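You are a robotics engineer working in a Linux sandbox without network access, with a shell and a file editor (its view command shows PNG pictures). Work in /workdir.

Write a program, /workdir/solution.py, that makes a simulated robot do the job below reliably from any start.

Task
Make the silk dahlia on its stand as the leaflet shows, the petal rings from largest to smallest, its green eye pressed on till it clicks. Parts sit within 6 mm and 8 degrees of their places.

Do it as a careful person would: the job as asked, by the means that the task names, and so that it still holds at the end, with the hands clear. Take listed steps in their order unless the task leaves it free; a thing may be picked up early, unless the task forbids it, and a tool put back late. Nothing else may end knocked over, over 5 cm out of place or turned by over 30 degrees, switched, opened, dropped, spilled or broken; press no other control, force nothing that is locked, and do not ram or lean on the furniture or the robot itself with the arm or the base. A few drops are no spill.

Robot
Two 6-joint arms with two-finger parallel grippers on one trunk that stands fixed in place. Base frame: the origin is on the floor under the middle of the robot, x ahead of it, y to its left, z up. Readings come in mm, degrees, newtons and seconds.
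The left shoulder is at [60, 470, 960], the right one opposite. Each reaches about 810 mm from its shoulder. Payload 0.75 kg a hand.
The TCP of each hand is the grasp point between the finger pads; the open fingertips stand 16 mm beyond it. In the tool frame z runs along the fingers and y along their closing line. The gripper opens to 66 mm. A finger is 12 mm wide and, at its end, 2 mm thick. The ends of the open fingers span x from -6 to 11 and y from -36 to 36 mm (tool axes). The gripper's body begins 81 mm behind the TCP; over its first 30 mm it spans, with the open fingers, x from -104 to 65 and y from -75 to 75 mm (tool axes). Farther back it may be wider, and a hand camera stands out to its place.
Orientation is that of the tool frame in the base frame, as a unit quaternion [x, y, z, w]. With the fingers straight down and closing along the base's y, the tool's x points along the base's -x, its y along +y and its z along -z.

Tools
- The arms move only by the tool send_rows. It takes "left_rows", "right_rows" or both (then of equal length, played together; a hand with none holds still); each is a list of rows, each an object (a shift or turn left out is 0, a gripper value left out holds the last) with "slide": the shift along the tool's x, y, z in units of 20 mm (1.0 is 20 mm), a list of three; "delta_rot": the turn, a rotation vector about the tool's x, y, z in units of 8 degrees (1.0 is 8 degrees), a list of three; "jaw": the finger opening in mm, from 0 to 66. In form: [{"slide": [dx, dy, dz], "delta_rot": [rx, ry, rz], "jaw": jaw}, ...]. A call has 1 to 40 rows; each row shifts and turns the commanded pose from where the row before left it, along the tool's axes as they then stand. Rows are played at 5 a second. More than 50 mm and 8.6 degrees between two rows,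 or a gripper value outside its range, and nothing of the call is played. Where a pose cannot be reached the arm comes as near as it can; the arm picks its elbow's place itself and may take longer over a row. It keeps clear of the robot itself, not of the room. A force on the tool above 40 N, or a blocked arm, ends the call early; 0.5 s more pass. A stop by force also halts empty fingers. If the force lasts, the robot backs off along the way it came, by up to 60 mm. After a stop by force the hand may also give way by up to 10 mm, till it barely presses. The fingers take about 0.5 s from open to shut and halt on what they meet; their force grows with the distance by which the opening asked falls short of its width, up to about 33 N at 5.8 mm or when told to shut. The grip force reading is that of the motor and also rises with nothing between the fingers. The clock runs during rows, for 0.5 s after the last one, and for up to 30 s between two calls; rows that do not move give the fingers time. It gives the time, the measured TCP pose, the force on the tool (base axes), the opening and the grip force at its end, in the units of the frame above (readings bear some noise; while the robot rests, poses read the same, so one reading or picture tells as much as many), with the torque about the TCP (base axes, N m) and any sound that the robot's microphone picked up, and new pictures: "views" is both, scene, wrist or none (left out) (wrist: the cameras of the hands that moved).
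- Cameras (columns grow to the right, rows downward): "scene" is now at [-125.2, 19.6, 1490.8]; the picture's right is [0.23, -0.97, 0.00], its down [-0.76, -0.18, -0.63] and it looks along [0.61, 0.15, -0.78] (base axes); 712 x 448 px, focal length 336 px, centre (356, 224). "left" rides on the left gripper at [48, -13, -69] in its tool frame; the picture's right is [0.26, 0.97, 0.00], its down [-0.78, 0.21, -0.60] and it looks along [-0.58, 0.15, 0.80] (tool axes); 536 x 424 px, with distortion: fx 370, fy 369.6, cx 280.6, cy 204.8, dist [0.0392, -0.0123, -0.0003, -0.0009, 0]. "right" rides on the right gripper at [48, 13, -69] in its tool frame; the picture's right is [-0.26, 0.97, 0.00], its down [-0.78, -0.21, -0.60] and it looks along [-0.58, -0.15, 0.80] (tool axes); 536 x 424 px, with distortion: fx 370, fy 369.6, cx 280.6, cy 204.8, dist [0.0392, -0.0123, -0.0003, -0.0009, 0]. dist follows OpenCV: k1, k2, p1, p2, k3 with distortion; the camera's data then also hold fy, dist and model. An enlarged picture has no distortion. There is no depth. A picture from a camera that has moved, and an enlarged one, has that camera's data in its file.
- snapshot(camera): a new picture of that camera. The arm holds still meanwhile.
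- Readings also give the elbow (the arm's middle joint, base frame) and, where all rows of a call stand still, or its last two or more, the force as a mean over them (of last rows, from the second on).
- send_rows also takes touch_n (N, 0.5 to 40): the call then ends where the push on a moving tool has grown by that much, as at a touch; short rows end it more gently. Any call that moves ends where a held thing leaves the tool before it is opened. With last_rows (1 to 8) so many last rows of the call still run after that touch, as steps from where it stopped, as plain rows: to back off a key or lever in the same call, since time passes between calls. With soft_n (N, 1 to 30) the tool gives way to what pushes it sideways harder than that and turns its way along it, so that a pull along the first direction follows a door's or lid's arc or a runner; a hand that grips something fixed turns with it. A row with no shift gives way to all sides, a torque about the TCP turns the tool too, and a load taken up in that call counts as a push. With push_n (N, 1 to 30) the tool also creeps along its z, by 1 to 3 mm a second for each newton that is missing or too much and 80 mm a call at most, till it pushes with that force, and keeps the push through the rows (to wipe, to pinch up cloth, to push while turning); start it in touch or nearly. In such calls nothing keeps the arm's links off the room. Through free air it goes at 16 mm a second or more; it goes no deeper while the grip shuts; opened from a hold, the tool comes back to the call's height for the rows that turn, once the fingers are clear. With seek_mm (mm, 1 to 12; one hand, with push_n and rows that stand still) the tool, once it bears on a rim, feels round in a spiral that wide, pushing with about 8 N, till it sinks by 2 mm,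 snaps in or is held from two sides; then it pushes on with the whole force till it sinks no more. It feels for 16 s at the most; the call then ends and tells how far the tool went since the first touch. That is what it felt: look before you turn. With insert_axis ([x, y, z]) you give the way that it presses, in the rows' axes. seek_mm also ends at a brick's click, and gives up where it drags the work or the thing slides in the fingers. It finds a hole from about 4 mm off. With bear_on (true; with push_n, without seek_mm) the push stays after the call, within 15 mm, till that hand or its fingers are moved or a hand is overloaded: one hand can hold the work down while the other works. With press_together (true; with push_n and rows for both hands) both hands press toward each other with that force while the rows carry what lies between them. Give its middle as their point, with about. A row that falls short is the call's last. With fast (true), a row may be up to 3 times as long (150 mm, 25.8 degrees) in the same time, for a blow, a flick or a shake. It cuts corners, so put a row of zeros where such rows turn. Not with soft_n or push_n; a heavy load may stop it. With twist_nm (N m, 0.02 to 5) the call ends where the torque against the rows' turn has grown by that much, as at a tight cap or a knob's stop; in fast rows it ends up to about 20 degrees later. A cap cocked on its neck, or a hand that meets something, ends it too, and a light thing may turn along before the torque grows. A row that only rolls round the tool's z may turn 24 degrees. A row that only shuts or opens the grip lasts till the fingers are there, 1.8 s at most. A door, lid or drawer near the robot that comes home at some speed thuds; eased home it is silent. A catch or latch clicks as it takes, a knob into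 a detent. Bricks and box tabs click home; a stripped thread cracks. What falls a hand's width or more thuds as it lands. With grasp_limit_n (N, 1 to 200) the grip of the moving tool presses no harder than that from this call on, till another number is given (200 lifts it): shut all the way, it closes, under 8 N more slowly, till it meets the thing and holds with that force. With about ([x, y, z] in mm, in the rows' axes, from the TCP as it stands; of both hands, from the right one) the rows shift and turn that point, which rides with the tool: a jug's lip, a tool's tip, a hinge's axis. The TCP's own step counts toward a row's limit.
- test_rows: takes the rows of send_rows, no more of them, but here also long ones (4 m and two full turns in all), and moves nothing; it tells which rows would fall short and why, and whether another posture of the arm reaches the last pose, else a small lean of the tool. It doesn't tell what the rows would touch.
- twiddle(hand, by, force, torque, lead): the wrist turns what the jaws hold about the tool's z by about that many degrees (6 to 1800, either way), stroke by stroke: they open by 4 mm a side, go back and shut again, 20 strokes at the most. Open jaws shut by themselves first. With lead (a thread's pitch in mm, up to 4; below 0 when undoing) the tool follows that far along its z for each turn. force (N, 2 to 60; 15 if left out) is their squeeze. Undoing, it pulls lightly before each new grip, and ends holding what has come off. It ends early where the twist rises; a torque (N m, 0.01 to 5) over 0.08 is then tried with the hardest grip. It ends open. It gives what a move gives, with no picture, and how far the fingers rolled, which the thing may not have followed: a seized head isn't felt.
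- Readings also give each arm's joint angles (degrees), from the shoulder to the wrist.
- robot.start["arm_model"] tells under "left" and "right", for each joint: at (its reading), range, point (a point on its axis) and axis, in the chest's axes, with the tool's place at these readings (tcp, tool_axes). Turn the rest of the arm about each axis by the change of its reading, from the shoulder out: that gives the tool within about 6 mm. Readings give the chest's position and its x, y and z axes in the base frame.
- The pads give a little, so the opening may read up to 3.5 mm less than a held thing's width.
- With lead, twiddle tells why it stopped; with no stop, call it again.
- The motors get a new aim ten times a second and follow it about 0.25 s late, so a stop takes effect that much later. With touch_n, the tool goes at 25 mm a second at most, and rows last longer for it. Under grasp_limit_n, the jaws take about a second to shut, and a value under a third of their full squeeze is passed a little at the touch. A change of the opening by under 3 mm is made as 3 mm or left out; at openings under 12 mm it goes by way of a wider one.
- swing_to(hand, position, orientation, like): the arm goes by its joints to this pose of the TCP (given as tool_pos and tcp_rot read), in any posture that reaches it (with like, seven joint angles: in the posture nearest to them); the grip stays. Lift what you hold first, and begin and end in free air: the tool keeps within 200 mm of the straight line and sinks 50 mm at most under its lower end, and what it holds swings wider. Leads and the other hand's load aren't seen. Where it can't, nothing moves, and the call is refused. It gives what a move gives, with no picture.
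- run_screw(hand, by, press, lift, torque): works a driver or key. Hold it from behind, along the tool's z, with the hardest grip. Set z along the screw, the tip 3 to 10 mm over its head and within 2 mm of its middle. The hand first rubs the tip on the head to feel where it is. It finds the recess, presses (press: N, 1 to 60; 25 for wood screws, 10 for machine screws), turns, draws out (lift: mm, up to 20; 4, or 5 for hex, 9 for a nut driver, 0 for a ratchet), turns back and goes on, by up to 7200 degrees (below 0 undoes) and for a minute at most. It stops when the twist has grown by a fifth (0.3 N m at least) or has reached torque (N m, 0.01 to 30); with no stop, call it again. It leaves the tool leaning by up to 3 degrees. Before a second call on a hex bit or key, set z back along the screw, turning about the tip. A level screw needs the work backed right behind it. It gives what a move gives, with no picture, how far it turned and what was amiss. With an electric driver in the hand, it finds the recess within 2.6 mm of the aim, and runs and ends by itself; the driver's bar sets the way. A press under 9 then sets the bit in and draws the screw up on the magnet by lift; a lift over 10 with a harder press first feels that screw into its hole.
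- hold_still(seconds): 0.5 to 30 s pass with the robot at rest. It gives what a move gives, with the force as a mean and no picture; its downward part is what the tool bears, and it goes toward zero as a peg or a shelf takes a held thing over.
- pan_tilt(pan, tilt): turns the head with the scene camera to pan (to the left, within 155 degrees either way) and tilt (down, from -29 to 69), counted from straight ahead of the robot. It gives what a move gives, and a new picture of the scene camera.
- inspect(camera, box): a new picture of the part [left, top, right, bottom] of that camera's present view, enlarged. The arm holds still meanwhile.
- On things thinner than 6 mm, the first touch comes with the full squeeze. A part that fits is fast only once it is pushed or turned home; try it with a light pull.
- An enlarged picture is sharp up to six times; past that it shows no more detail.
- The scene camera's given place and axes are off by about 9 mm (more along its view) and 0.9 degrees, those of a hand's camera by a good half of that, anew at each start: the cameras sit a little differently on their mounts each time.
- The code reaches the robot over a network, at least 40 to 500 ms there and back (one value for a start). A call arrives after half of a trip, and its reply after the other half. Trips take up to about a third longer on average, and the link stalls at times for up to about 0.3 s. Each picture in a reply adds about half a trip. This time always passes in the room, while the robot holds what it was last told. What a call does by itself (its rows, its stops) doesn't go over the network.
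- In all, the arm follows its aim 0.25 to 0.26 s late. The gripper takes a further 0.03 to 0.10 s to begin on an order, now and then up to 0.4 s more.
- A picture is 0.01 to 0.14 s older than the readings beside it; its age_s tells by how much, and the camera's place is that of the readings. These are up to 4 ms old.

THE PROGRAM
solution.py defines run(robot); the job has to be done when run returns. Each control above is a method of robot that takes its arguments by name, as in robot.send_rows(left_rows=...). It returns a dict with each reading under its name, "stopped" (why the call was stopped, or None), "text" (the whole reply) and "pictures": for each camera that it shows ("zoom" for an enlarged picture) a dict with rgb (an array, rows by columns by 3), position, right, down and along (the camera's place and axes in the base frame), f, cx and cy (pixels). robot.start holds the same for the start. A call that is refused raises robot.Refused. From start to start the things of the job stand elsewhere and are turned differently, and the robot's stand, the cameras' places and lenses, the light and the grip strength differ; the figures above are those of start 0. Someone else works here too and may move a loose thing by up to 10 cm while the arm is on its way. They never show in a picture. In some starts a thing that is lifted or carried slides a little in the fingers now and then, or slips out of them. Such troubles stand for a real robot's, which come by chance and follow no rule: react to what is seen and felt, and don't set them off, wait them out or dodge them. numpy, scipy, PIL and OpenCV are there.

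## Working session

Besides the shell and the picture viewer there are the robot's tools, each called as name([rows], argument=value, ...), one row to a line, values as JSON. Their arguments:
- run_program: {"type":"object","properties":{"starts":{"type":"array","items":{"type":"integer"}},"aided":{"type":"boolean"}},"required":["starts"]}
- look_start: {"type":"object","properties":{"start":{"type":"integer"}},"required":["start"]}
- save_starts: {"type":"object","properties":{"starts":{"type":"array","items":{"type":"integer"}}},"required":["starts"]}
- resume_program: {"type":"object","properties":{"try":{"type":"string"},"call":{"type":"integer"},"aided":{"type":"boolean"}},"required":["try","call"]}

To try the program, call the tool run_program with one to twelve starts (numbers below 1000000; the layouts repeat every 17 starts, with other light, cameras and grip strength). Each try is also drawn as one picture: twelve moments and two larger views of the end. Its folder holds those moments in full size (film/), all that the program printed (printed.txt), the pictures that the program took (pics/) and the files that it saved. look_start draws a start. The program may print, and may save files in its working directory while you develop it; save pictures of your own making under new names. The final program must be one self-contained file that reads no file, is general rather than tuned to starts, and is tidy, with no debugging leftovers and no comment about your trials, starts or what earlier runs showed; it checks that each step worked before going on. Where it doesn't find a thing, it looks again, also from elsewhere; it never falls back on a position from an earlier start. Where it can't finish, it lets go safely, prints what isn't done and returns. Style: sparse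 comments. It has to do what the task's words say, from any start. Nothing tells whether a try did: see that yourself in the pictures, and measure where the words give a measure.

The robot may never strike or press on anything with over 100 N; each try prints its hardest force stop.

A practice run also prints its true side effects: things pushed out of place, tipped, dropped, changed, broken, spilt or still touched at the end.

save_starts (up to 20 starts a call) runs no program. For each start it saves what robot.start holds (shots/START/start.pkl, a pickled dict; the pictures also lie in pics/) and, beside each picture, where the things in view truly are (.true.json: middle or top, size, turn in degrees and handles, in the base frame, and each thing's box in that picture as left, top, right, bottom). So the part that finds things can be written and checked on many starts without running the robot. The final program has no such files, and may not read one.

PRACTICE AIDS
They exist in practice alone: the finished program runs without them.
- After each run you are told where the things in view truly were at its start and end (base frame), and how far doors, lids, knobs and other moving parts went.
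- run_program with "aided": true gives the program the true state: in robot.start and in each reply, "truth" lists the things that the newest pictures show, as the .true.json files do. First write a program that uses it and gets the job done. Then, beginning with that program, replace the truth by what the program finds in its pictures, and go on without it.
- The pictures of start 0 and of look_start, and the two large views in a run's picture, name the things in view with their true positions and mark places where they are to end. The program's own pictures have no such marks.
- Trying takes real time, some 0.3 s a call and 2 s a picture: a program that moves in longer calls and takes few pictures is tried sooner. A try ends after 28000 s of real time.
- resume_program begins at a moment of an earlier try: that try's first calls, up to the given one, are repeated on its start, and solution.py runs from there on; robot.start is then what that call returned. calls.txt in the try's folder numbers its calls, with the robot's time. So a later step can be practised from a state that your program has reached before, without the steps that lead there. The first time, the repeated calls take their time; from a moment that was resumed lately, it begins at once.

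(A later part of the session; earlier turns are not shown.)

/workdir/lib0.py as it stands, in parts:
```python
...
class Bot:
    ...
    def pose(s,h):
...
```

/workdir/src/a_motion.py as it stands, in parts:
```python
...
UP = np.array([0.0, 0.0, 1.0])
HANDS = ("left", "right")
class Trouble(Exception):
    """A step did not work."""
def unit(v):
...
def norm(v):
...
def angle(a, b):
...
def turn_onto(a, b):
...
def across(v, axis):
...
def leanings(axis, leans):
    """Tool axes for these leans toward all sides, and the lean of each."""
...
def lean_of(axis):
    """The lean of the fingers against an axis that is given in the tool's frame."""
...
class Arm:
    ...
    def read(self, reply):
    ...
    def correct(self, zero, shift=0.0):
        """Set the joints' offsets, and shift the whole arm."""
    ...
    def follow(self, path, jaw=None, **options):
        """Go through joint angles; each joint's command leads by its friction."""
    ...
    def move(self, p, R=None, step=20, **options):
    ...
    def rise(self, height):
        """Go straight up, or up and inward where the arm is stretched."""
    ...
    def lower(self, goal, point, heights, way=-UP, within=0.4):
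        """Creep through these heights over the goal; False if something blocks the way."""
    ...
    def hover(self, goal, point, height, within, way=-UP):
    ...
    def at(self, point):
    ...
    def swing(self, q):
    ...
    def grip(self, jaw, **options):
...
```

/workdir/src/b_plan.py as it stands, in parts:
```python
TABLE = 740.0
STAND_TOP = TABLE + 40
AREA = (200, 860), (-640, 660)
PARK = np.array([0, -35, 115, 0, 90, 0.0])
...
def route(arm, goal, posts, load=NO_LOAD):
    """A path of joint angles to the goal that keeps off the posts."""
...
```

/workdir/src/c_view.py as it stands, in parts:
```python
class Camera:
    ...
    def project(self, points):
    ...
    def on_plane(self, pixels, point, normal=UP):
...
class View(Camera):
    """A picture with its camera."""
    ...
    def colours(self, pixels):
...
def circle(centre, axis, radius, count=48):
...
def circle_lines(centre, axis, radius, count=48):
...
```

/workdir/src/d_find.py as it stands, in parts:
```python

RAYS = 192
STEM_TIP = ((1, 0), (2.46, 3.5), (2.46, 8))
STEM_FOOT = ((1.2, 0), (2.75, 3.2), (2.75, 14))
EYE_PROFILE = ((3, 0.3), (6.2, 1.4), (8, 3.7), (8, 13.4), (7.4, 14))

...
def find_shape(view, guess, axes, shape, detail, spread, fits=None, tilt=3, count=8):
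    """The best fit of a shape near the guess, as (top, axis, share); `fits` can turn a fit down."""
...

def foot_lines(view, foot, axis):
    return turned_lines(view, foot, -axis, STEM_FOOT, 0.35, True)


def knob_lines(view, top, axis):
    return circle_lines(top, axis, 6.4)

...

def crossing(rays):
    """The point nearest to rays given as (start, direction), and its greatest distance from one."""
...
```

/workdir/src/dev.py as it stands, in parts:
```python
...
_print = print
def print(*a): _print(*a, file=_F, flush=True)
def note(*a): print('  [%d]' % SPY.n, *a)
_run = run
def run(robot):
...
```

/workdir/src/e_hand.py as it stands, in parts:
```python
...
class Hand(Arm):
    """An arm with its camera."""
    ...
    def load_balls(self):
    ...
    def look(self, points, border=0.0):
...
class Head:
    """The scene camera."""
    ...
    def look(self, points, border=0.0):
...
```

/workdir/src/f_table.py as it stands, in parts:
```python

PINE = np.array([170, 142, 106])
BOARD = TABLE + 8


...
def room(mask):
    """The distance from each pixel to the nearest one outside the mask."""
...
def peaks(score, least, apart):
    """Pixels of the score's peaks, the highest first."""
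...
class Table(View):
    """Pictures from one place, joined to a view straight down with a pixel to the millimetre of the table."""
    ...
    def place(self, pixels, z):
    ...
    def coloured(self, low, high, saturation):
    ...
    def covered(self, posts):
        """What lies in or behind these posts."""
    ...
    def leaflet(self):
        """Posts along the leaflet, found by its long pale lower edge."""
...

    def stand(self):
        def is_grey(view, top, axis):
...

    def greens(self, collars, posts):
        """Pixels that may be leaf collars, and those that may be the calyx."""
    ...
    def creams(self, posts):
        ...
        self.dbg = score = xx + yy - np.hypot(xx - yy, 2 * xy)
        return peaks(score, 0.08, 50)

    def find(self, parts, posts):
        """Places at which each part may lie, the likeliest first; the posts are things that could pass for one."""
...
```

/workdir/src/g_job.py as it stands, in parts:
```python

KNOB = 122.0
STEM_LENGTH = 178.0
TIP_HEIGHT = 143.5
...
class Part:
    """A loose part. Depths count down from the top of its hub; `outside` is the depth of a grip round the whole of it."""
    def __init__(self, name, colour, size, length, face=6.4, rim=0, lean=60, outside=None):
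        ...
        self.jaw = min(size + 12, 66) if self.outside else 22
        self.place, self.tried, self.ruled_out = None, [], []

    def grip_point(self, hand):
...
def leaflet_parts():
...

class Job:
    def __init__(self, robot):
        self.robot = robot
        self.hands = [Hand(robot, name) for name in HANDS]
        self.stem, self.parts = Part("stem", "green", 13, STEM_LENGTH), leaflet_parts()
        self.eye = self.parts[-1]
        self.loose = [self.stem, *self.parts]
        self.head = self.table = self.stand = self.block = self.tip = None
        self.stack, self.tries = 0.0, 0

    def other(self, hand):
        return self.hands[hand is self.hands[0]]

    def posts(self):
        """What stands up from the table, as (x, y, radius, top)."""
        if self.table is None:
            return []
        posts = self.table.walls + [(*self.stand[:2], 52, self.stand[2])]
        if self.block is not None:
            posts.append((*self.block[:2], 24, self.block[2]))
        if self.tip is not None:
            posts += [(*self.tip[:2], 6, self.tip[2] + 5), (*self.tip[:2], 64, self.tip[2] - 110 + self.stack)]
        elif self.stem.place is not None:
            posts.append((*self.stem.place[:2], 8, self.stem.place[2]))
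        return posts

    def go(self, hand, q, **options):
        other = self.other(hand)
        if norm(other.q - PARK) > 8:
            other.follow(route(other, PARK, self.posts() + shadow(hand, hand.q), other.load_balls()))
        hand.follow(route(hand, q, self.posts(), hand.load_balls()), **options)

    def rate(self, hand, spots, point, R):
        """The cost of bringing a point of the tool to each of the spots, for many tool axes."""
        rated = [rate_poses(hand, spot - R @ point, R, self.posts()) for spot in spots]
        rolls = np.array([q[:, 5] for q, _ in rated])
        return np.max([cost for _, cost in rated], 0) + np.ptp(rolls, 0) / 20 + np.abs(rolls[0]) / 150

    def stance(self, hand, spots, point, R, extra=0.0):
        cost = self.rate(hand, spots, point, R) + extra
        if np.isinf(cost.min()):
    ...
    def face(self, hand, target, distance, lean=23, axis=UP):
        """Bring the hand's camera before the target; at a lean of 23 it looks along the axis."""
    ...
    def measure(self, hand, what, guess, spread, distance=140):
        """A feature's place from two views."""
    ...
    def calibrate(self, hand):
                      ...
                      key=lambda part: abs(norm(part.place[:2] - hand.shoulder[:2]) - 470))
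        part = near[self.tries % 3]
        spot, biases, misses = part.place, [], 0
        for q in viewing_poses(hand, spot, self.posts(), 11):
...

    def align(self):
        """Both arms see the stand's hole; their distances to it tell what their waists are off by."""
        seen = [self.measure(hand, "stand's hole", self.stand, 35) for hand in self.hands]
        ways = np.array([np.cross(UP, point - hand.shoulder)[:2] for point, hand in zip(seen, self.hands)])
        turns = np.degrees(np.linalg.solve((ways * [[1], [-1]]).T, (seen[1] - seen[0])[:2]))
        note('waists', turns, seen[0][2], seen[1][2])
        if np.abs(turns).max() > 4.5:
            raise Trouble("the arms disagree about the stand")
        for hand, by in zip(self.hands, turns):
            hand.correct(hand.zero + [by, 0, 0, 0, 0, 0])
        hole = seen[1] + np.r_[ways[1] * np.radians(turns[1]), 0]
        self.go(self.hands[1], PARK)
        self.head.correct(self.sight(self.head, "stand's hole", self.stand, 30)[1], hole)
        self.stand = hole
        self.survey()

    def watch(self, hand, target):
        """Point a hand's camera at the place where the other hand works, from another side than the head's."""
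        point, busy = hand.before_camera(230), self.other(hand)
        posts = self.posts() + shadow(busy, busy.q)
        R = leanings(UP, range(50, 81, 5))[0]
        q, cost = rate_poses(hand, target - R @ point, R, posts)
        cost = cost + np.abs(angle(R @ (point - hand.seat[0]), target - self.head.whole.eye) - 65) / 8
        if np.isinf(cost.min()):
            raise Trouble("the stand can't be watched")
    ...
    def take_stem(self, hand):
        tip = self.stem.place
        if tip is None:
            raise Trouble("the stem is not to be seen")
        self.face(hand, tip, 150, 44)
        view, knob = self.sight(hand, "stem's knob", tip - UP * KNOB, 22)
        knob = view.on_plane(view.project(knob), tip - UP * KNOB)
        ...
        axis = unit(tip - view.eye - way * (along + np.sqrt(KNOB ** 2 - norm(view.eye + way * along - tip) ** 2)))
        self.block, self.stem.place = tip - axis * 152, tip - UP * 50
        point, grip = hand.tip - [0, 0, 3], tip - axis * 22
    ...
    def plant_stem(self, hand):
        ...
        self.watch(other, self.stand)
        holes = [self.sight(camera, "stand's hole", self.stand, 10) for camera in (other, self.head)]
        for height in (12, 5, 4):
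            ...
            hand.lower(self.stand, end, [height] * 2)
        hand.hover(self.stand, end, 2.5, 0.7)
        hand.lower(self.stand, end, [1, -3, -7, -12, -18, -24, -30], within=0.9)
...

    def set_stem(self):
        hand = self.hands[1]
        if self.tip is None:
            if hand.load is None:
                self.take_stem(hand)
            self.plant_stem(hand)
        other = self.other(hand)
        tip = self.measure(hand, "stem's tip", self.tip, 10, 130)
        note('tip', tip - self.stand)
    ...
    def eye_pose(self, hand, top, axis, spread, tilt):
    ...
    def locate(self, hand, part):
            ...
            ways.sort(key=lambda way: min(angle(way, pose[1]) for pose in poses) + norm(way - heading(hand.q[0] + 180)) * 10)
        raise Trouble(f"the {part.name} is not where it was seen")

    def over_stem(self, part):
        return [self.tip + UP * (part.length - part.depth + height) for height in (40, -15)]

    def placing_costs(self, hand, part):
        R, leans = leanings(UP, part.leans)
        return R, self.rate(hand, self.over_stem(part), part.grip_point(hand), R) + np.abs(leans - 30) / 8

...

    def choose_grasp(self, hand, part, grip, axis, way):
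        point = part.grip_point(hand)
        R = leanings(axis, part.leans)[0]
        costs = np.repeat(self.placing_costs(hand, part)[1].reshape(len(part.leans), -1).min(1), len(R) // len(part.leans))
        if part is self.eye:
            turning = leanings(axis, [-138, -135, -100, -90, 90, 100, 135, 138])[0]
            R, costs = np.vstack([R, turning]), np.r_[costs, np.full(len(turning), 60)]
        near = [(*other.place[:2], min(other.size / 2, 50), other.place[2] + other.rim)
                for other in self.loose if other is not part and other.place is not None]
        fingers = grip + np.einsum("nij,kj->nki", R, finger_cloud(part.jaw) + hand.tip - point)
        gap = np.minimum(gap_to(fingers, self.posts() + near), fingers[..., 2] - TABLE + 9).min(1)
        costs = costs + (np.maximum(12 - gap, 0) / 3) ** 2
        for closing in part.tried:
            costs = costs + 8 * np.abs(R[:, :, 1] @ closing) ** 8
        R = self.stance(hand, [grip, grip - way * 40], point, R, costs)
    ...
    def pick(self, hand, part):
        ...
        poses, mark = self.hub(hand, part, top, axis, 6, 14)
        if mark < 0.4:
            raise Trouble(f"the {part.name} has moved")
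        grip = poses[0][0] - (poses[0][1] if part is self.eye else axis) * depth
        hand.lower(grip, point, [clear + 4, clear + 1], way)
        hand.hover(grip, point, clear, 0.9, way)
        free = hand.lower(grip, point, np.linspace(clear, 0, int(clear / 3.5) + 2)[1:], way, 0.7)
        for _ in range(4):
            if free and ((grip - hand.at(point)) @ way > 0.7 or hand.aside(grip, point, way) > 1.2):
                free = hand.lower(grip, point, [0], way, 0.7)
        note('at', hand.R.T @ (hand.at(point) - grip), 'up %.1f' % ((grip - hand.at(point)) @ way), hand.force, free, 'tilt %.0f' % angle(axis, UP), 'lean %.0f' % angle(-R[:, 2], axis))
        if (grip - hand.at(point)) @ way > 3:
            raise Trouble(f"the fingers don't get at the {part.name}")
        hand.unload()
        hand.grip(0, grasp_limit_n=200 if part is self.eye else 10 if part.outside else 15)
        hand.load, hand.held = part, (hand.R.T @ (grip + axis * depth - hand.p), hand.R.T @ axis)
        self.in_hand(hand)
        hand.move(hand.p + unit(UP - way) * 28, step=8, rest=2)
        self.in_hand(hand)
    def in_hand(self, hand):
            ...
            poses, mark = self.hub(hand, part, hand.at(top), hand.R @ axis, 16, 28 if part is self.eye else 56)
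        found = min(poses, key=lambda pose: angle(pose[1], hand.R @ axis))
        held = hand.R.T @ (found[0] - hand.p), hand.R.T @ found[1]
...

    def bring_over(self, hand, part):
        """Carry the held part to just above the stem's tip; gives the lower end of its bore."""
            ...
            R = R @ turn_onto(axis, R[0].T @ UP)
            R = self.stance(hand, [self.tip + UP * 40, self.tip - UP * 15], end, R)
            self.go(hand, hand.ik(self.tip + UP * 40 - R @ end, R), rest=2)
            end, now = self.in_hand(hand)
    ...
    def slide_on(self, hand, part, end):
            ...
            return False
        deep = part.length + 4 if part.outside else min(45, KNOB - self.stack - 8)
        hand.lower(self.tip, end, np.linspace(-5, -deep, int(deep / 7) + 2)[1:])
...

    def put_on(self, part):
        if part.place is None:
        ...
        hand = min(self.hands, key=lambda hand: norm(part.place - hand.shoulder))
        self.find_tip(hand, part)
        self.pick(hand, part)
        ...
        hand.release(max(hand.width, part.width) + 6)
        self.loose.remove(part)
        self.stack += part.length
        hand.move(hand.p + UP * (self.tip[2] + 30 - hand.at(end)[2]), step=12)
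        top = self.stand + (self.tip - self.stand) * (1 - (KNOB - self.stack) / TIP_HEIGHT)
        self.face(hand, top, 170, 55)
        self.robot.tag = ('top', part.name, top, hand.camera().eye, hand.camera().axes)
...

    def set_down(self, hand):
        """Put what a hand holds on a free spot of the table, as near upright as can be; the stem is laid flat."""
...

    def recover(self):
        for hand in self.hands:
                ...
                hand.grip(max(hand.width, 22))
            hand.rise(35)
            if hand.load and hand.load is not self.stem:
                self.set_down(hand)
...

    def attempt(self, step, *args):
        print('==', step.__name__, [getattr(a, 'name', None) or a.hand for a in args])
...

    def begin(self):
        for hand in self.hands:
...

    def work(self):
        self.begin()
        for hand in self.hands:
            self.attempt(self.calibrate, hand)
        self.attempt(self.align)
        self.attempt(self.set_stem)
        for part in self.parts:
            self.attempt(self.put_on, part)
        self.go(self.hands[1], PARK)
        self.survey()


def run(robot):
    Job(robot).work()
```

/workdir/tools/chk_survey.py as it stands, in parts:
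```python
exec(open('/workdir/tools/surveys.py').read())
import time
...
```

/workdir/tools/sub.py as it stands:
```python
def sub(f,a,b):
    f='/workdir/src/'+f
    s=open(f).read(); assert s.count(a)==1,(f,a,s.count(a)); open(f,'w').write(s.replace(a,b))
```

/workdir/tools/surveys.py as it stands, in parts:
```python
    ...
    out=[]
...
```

```bash
cd /workdir; cat > /tmp/ed.py <<'E'
import sys; sys.path.insert(0,'/workdir/tools'); from sub import sub
def block(f,a,b,new):
    f='/workdir/src/'+f; s=open(f).read(); i=s.index(a); j=s.index(b,i) if b else len(s); open(f,'w').write(s[:i]+new+s[j:])
f='f_table.py'
block(f,'    def stand(self):','    def greens(','''    def stand(self, guess, spread):
        """The middle of the stand's top."""
        def is_grey(view, top, axis):
            columns, rows = np.clip(view.project(circle(top, axis, 42)), 0, view.size - 1).astype(int).T
            return np.percentile(self.saturation[rows, columns], 20) < 0.2

        top, _, share = find_shape(self, guess, [UP], rim_lines, 2, spread, is_grey, 0.1, 20)
        return self.place(self.project(top), STAND_TOP) if share > 0.3 else None

    def stem(self):
        """The tip of the stem where it stands in its block."""
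        green = self.coloured(52, 150, 0.25)
        thin = green & (room(room(green) < 5) > 7)
        heights = np.arange(-KNOB - 10, 11, 2)
        tips = self.place(self.pixels[thin][::2], BOARD + STEM_LENGTH)
        pixels = self.project(tips[:, None] + UP * heights[:, None]) - 0.5
        along = ndimage.map_coordinates(np.float32(room(~thin) < 3), np.moveaxis(pixels, -1, 0)[::-1], order=0)
        score = along @ np.where((heights > -KNOB) & (heights < 0), 1, -1) / len(heights)
        return tips[np.argmax(score)] if score.max(initial=0) > 0.55 else None

''')
sub(f,'return peaks(score, 0.08, 50)','return peaks(score, 0.14, 50)[:3]')
sub(f,'''PINE = np.array([170, 142, 106])
BOARD = TABLE + 8
''','''PINE = np.array([170, 142, 106])
''')
sub('b_plan.py','STAND_TOP = TABLE + 40\n','BOARD, STAND_TOP = TABLE + 8, TABLE + 40\n')
f='d_find.py'
sub(f,'STEM_FOOT = ((1.2, 0), (2.75, 3.2), (2.75, 14))\n','')
sub(f,'RAYS = 192\n','RAYS = 192\nSTEM_LENGTH, KNOB, TIP_HEIGHT = 178.0, 122.0, 143.5  # the knob counts down from the tip, the tip up from the stand\n')
block(f,'def foot_lines(','def knob_lines','')
sub(f,'def crossing(','''def greenness(colours):
    red, green, blue = np.moveaxis(colours, -1, 0)
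    return (green - np.maximum(red, blue)) / (red + green + blue + 10)


def find_rod(view, guess):
    """A point in the upright plane through the camera and the stem, and that plane's normal."""
    side, offsets = unit(np.cross(UP, guess - view.eye)), np.arange(-18, 18, 0.1)
    green = greenness(view.colours(view.project(guess + side * offsets[:, None] + UP * np.arange(-5, 6)[:, None, None])).mean(0))
    rod = offsets[green > 0.7 * np.median(green) + 0.3 * green.max()]
    if not 3.5 < np.ptp(rod) < 8:
        raise Trouble("the stem's foot is not to be seen")
    return guess + side * rod.mean(), side


def find_leaves(view, top, axis):
    """The direction of a collar's leaves."""
    ways = circle(0, axis, 1, 72)
    green = greenness(view.colours(view.project(top - axis * 14 + ways[:, None] * np.arange(22, 50, 3)[:, None]))) > 0.02
    return ways[np.argmax(ndimage.gaussian_filter1d(green.mean(1).reshape(2, -1).sum(0), 3, mode="wrap"))]


def likely_axis(seen, sight, before, noise, square):
    """A tilt hardly shows from straight ahead: weigh what is seen against what was known. Pads hold a cylinder square."""
    lean, side = np.radians(np.meshgrid(lean_of(before) + np.arange(-60, 60.1, 0.5), np.arange(-40, 40.1, 0.5)))
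    axes = np.stack([np.sin(lean) * np.cos(side), np.sin(side), -np.cos(lean) * np.cos(side)], -1).reshape(-1, 3)
    flat = across(np.vstack([seen, axes]), sight)
    squash = (flat[:, :, None] * flat[:, None]).reshape(-1, 9) / 2
    cost = (norm(squash[1:] - squash[0]) / noise) ** 2 + 3 * np.log1p((angle(axes, before) / 2.5) ** 2)
    return axes[np.argmin(cost + 4 * square * np.log1p((axes[:, 1] / 0.025) ** 2))]


def crossing(''')
f='g_job.py'
block(f,'KNOB = 122','TRIES','')
block(f,'class Job:','    def go(','''class Job:
    def __init__(self, robot):
        self.robot = robot
        self.hands = [Hand(robot, name) for name in HANDS]
        self.stem, self.parts = Part("stem", "green", 13, STEM_LENGTH), leaflet_parts()
        self.eye = self.parts[-1]
        self.loose = [self.stem, *self.parts]
        self.head = self.table = self.stand = self.block = self.tip = self.leaves = None
        self.walls, self.tries = [], 0

    def other(self, hand):
        return self.hands[hand is self.hands[0]]

    def seat(self, part):
        """How far below the stem's tip the top of a part belongs."""
        return KNOB - sum(below.length for below in self.parts[:self.parts.index(part) + 1])

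    def flower(self):
        """The stand and what is on it as posts: x, y, radius, top."""
        posts = [] if self.stand is None else [(*self.stand[:2], 52, self.stand[2])]
        if self.tip is not None:
            posts.append((*self.tip[:2], 6, self.tip[2] + 5))
            posts += [(*self.tip[:2], part.size / 2 + 2, self.tip[2] - self.seat(part) + part.rim)
                      for part in self.parts if part not in self.loose]
        return posts

    def holder(self):
        """The block that the stem comes in, as posts."""
        posts = [] if self.block is None else [(*self.block[:2], 26, self.block[2])]
        return posts if self.stem.place is None else [*posts, (*self.stem.place[:2], 8, self.stem.place[2])]

    def posts(self):
        return self.walls + self.flower() + self.holder()

    def take_stock(self, table, parts):
        """Give these parts their places, where the map shows them."""
        table.open &= ~table.covered(self.walls)
        if self.stand is None:
            self.stand = table.stand(np.r_[np.mean(AREA, 1), STAND_TOP], 700)
        table.open &= ~table.covered([(x, y, radius + 5, top + 5) for x, y, radius, top in self.flower()])
        if self.stem in parts:
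            self.stem.place = table.stem()
            if self.stem.place is not None:
                self.block = self.stem.place - UP * 146
        known = [(*part.place[:2], part.size / 3, part.place[2]) for part in self.parts if part.place is not None]
        table.open &= ~table.covered(known)
        for part, places in table.find([part for part in parts if part is not self.stem], self.holder()).items():
            places = [place for place in places if all(other.place is None or other.colour not in ("leaf", "green")
                                                       or norm(other.place - place) > 20 for other in self.parts)]
            part.place = min(places, key=lambda place: sum(norm(place - out) < 20 for out in part.ruled_out), default=None)

    def survey(self):
        """Find the things on the table with the head's camera."""
        self.robot.tag = 'survey'
        table = self.table = Table(self.head.tiles())
        self.robot.snapshot(camera='scene'); self.robot.tag = None
        self.walls = table.leaflet() or self.walls
        if self.stand is not None and table.stand(self.stand, 8) is None:
            stand = table.stand(self.stand, 150)
            if stand is not None:
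                note('NOTE stand moved', self.stand, stand)
                self.stand, self.tip = stand, None if self.tip is None else self.tip + stand - self.stand
        old = [part.place for part in self.loose]
        for part in self.loose:
            part.place = None
        self.take_stock(table, [part for part in self.loose if all(hand.load is not part for hand in self.hands)])
        for part, o in zip(self.loose, old):
            if part.place is None or o is not None and norm(o - part.place) > 25: note('SURVEY', part.name, o, part.place)

    def search(self, found):
        """Look over the table with the hands' cameras till something is found."""
        for x, y in ((600, 90), (380, 130), (560, 400), (380, 400)):
            for hand in self.hands:
                if found():
                    return
                spot = np.array([x, y * hand.side, TABLE])
                note('NOTE search', spot)
                try:
                    self.face(hand, spot, 340, 35)
                except Trouble:
                    continue
                missing = [part for part in self.loose if part.place is None and all(h.load is not part for h in self.hands)]
                self.take_stock(Table([hand.look(spot, 400)]), missing)

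    def need(self, part):
        self.search(lambda: part.place is not None)
        if part.place is None:
            raise Trouble(f"the {part.name} is not to be seen")
        return min(self.hands, key=lambda hand: norm(part.place - hand.shoulder))

''')
block(f,'        part = near[self.tries % 3]','        spot, biases','''        if not near:
            raise Trouble("no petal ring is to be seen")
        part = near[self.tries % min(len(near), 3)]
''')
block(f,'    def align(self):','    def watch(','''    def align(self):
        """Both arms see the stand's hole; their distances to it tell what their waists are off by."""
        self.search(lambda: self.stand is not None)
        if self.stand is None:
            raise Trouble("the stand is not to be seen")
        seen = [self.measure(hand, "stand's hole", self.stand, 40) for hand in self.hands]
        ways = np.array([np.cross(UP, point - hand.shoulder)[:2] for point, hand in zip(seen, self.hands)])
        turns = np.degrees(np.linalg.solve((ways * [[1], [-1]]).T, (seen[1] - seen[0])[:2]))
        note('waists', turns, seen[0][2], seen[1][2])
        if np.abs(turns).max() > 4.5 or max(abs(point[2] - STAND_TOP) for point in seen) > 12:
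            raise Trouble("the arms disagree about the stand")
        for hand, by, point in zip(self.hands, turns, seen):
            hand.correct(hand.zero + [by, 0, 0, 0, 0, 0], UP * (STAND_TOP - point[2]))
        self.go(self.hands[1], PARK)
        hole = np.r_[seen[1][:2] + ways[1] * np.radians(turns[1]), STAND_TOP]
        self.head.correct(self.stand, hole)
        self.stand = hole
        self.survey()

''')
sub(f,'''        tip = self.stem.place
        if tip is None:
            raise Trouble("the stem is not to be seen")
''','''        tip = self.stem.place
''')
sub(f,'tip - UP * KNOB, 22)','tip - UP * KNOB, 28)')
sub(f,'tip - axis * 152','tip - axis * 146')
block(f,'        holes = [self.sight(camera','        hand.hover(self.stand, end, 2.5','''        view, hole = self.sight(other, "stand's hole", self.stand, 12)
        holes = view.on_plane(view.project(hole), self.stand), self.stand
        for height in (12, 6):
            spot, sides, offsets = hand.at(end) + UP * 12 - self.stand, [], []
            for camera, hole in zip((other, self.head), holes):
                rod, side = find_rod(camera.look(hole + spot, 22), hole + spot)
                sides.append(side[:2])
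                offsets.append(side @ (rod - hole - spot))
            note('foot', np.linalg.solve(sides, offsets), 'angle %.0f' % angle(*sides))
            end = end + hand.R.T @ np.r_[np.linalg.solve(sides, offsets), 0]
            hand.held = hand.held[0], unit(hand.held[0] - end)
            if height > 10:
                R = turn_onto(hand.R @ hand.held[1], UP) @ hand.R
                hand.move(self.stand + UP * height - R @ end, R, 6)
            hand.lower(self.stand, end, [height] * 2)
''')
sub(f,'''        cost = cost + np.abs(angle(R @ (point - hand.seat[0]), target - self.head.whole.eye) - 65) / 8
''','''        cost = cost + np.abs(angle(across(R @ (point - hand.seat[0]), UP), across(target - self.head.whole.eye, UP)) - 90) / 8
''')
block(f,'    def set_stem(self):','        other = self.other(hand)\n        tip = self.measure','''    def set_stem(self):
        hand = max(self.hands, key=lambda hand: hand.load is self.stem)
        if self.tip is None:
            if hand.load is None:
                hand = self.need(self.stem)
                self.take_stem(hand)
            self.plant_stem(hand)
''')
sub(f,'''        raise Trouble(f"the {part.name} is not where it was seen")
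''','''        part.ruled_out.append(part.place)
        raise Trouble(f"the {part.name} is not where it was seen")
''')
sub(f,'for height in (40, -15)]','for height in (40, -12)]')
sub(f,'np.abs(leans - 30) / 8','np.abs(leans - 40) / 8')
block(f,'    def choose_grasp(','        near = [','''    def choose_grasp(self, hand, part, grip, axis, way):
        """Tool axes from which the part can be both taken and put on; the eye may first be taken just to turn it over."""
        point, R = part.grip_point(hand), leanings(axis, part.leans)[0]
        placing, costs = self.placing_costs(hand, part)
        costs = costs.reshape(len(part.leans), 1, -1)
        if part.colour == "leaf":
            part.leaves = find_leaves(hand.look(grip, 55), grip + axis * part.depth, axis)
            held = (part.leaves @ R).reshape(len(part.leans), -1, 3)
            costs = costs + self.askew(np.einsum("lpij,lgj->lgpi", placing.reshape(len(held), -1, 3, 3), held))
        costs = np.broadcast_to(costs.min(2), (len(costs), len(R) // len(costs))).ravel()
        if part is self.eye:
            turning = leanings(axis, [-138, -135, -100, -90, 90, 100, 135, 138])[0]
            R, costs = np.vstack([R, turning]), np.r_[costs, np.full(len(turning), 60)]
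''')
sub(f,'''    def choose_grasp(''','''    def askew(self, leaves):
        """The cost of leaves that don't point like those on the stem, as the leaflet has them."""
        return 0.0 if self.leaves is None else (90 - np.abs(angle(leaves, self.leaves) - 90)) / 3

    def choose_grasp(''')
sub(f,'''        hand.load, hand.held = part, (hand.R.T @ (grip + axis * depth - hand.p), hand.R.T @ axis)
''','''        hand.load, hand.held = part, (hand.R.T @ (grip + axis * depth - hand.p), hand.R.T @ axis)
        part.place, part.leaves = None, part.leaves @ hand.R
''')
sub(f,'self.place, self.tried, self.ruled_out = None, [], []','self.place, self.leaves, self.tried, self.ruled_out = None, np.zeros(3), [], []')
block(f,'        found = min(poses, key=lambda pose: angle(pose[1], hand.R @ axis))','    def bring_over','''        if mark < 0.4:
            raise Trouble(f"the {part.name} sits badly in the fingers")
        seen, seen_axis = min(poses, key=lambda pose: angle(pose[1], hand.R @ axis))
        sight, square = unit(seen - hand.view.eye) @ hand.R, part is self.eye or not part.outside
        held = (seen - hand.p) @ hand.R, likely_axis(seen_axis @ hand.R, sight, axis, 0.015 if part is self.eye else 0.006, square)
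        if part is self.eye:
            held = held[0] + 5 * (held[1] - seen_axis @ hand.R), held[1]
        note('in hand', held[0], 'moved %.1f turned %.1f' % (norm(held[0] - top), angle(held[1], axis)), 'lean %.1f side %.1f' % (lean_of(held[1]), np.degrees(held[1][1])), 'seen %.1f %.1f' % (lean_of(seen_axis @ hand.R), np.degrees((seen_axis @ hand.R)[1])), 'mark %.2f' % mark, hand.width)
        hand.held = held
        return held[0] - held[1] * part.length, held[1]

''')
sub(f,'''            R = self.stance(hand, [self.tip + UP * 40, self.tip - UP * 15], end, R)
''','''            extra = self.askew(R @ part.leaves) if part.colour == "leaf" else 0.0
            R = self.stance(hand, [self.tip + UP * 40, self.tip - UP * 12], end, R, extra)
''')
sub(f,'min(45, KNOB - self.stack - 8)','min(45, self.seat(part) + part.length - 8)')
block(f,'    def put_on(','        self.find_tip(hand, part)','''    def is_on(self, part):
        """Whether the part's top shows on the stem at the height where it belongs."""
        def hub_lines(view, top, axis):
            return np.vstack([circle_lines(top, axis, radius, 96) for radius in (3, part.face)])

        axis = unit(self.tip - self.stand + UP * 17)
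        top = self.tip - axis * (-4 if part is self.eye else self.seat(part))
        for hand in sorted(self.hands, key=lambda hand: norm(hand.p - top)) * 2:
            self.face(hand, top, 170, 55)
            if part is self.eye:
                poses, share = self.eye_pose(hand, top, UP, 6, 14)
                seen = poses[0][0]
            else:
                seen, _, share = find_shape(hand.look(top, 18), top, [UP], hub_lines, 0.4, 12, tilt=1)
            seen, miss = crossing([(hand.view.eye, seen - hand.view.eye), (top, axis)])
            note('top', part.name, 'dz %.1f miss %.1f share %.2f' % (seen[2] - top[2], miss, share))
            if share > 0.42 and miss < 2 and -part.length / 2 < seen[2] - top[2] < 7:
                if part is self.parts[0]:
                    self.leaves = find_leaves(hand.look(top, 55), top, UP)
                return True
            self.face(hand, self.tip, 130)
            self.sight_tip(hand)
        return False

    def put_on(self, part):
        if not (part.place is None and part.tried and self.is_on(part)):
            self.thread(self.need(part), part)
            if not self.is_on(part):
                raise Trouble(f"the {part.name} is not seen in its place")
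        self.loose.remove(part)

    def thread(self, hand, part):
''')
block(f,'        self.loose.remove(part)\n        self.stack','    def set_down','''        hand.move(hand.p + UP * (self.tip[2] + 30 - hand.at(end)[2]), step=12)

''')
sub(f,'''            hand.rise(35)
            if hand.load and''','''            over = self.tip is not None and norm((hand.at(hand.tip) - self.tip)[:2]) < 70
            hand.rise(np.clip(self.tip[2] + 40 - hand.at(hand.tip)[2], 35, 90) if over else 35)
            if hand.load and''')
block(f,'    def begin(',None,'''    def work(self):
        for hand in self.hands:
            hand.swing(PARK)
        self.head = Head(self.robot)
        self.survey()
        for hand in self.hands:
            self.attempt(self.calibrate, hand)
        self.attempt(self.align)
        self.attempt(self.set_stem)
        for part in self.parts:
            self.attempt(self.put_on, part)

    def leave(self):
        """Put down whatever is still held, and take the hands away."""
        for hand in sorted(self.hands, key=lambda hand: hand.load is None):
            try:
                if hand.load:
                    self.back_off(hand)
                    self.set_down(hand)
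                self.back_off(hand)
                hand.follow(route(hand, PARK, self.posts(), hand.load_balls()))
            except (Trouble, self.robot.Refused) as trouble:
                print(f"The {hand.hand} hand could not be put away: {trouble}")


def run(robot):
    job = Job(robot)
    try:
        job.work()
    except (Trouble, robot.Refused) as trouble:
        print(f"Stopped, as {trouble}. Not in place: {', '.join(part.name for part in job.loose)}.")
    finally:
        job.leave()
''')
block(f,'    def recover(','    def attempt','''    def back_off(self, hand):
        """Go straight up, over the stem's tip if that is near."""
        fingers = hand.at(hand.tip)
        near = self.tip is not None and norm((fingers - self.tip)[:2]) < 70
        hand.rise(np.clip(self.tip[2] + 40 - fingers[2], 35, 90) if near else 35)

    def recover(self):
        for hand in self.hands:
            hand.grip(None)
            if hand.load and hand.width < 2:
                hand.load = None
            if not hand.load:
                hand.grip(max(hand.width, 22))
            self.back_off(hand)
            if hand.load and hand.load is not self.stem:
                self.set_down(hand)
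                self.back_off(hand)
        self.go(min(self.hands, key=lambda hand: hand.p[2]), PARK)
        self.survey()

''')
sub('dev.py',"def print(*a): _print(*a, file=_F, flush=True)","def print(*a):\n    _print(*a, file=_F, flush=True)\n    if str(a[0]).startswith(('Stopped', 'The ')): _print(*a)")
E
python3 /tmp/ed.py && ./build.sh
grep -n "self.stack" src/*.py; python3 - <<'E'
exec(open('/workdir/tools/surveys.py').read())
seen=set()
for s in surveys('runs/03[89]_*'):
    if s['run'] in seen: continue
    seen.add(s['run'])
    st,L=load(s['run'])
    class Rb:
        start=st; tag=None
        def snapshot(**k): pass
    class H:
        def tiles(): return [View(pic(e)) for e in s['tiles']]
    note=print
    j=Job(Rb); j.head=H; j.survey()
    tr={t['name']:np.array(t['centre']) for t in s['truth']}
    off=j.stand-tr['flower stand']
    print((j.stem.place-tr['dahlia stem']-off)[:2],[int(min(norm((p.place-t['centre']-off)[:2]) for t in s['truth'])) for p in j.parts])
E
```

```text
[-4.95  8.69] [6, 7, 6, 6, 5, 4, 4, 4, 6, 5, 15]
[-6.02  5.45] [5, 7, 7, 11, 8, 9, 11, 4, 2, 6, 8]
[13.65 -7.7 ] [6, 7, 4, 5, 2, 9, 8, 10, 11, 13, 6]
[7.88 3.45] [5, 0, 1, 1, 4, 1, 6, 10, 8, 3, 1]
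[ 9.15 -8.53] [5, 6, 4, 8, 3, 8, 10, 8, 9, 6, 7]
[ 0.78 -4.86] [5, 6, 5, 5, 8, 13, 9, 5, 6, 13, 8]
[-5.04  0.03] [3, 5, 4, 12, 8, 13, 12, 2, 16, 9, 5]
[ 9.02 -6.01] [2, 3, 6, 12, 6, 11, 12, 5, 9, 6, 6]
```

```bash
cd /workdir && ls && wc -l src/*.py && cat build.sh
```

```text
__pycache__
build.sh
lib0.py
pics
runs
shots
solution.py
src
start0
tools
  281 src/a_motion.py
   86 src/b_plan.py
  130 src/c_view.py
  226 src/d_find.py
   50 src/dev.py
  154 src/e_hand.py
  173 src/f_table.py
  638 src/g_job.py
 1738 total
#!/bin/bash
# dev build: build.sh [run part]
cd /workdir; cat src/[a-y]_*.py "$@" src/dev.py > solution.py; python3 -m py_compile solution.py
```

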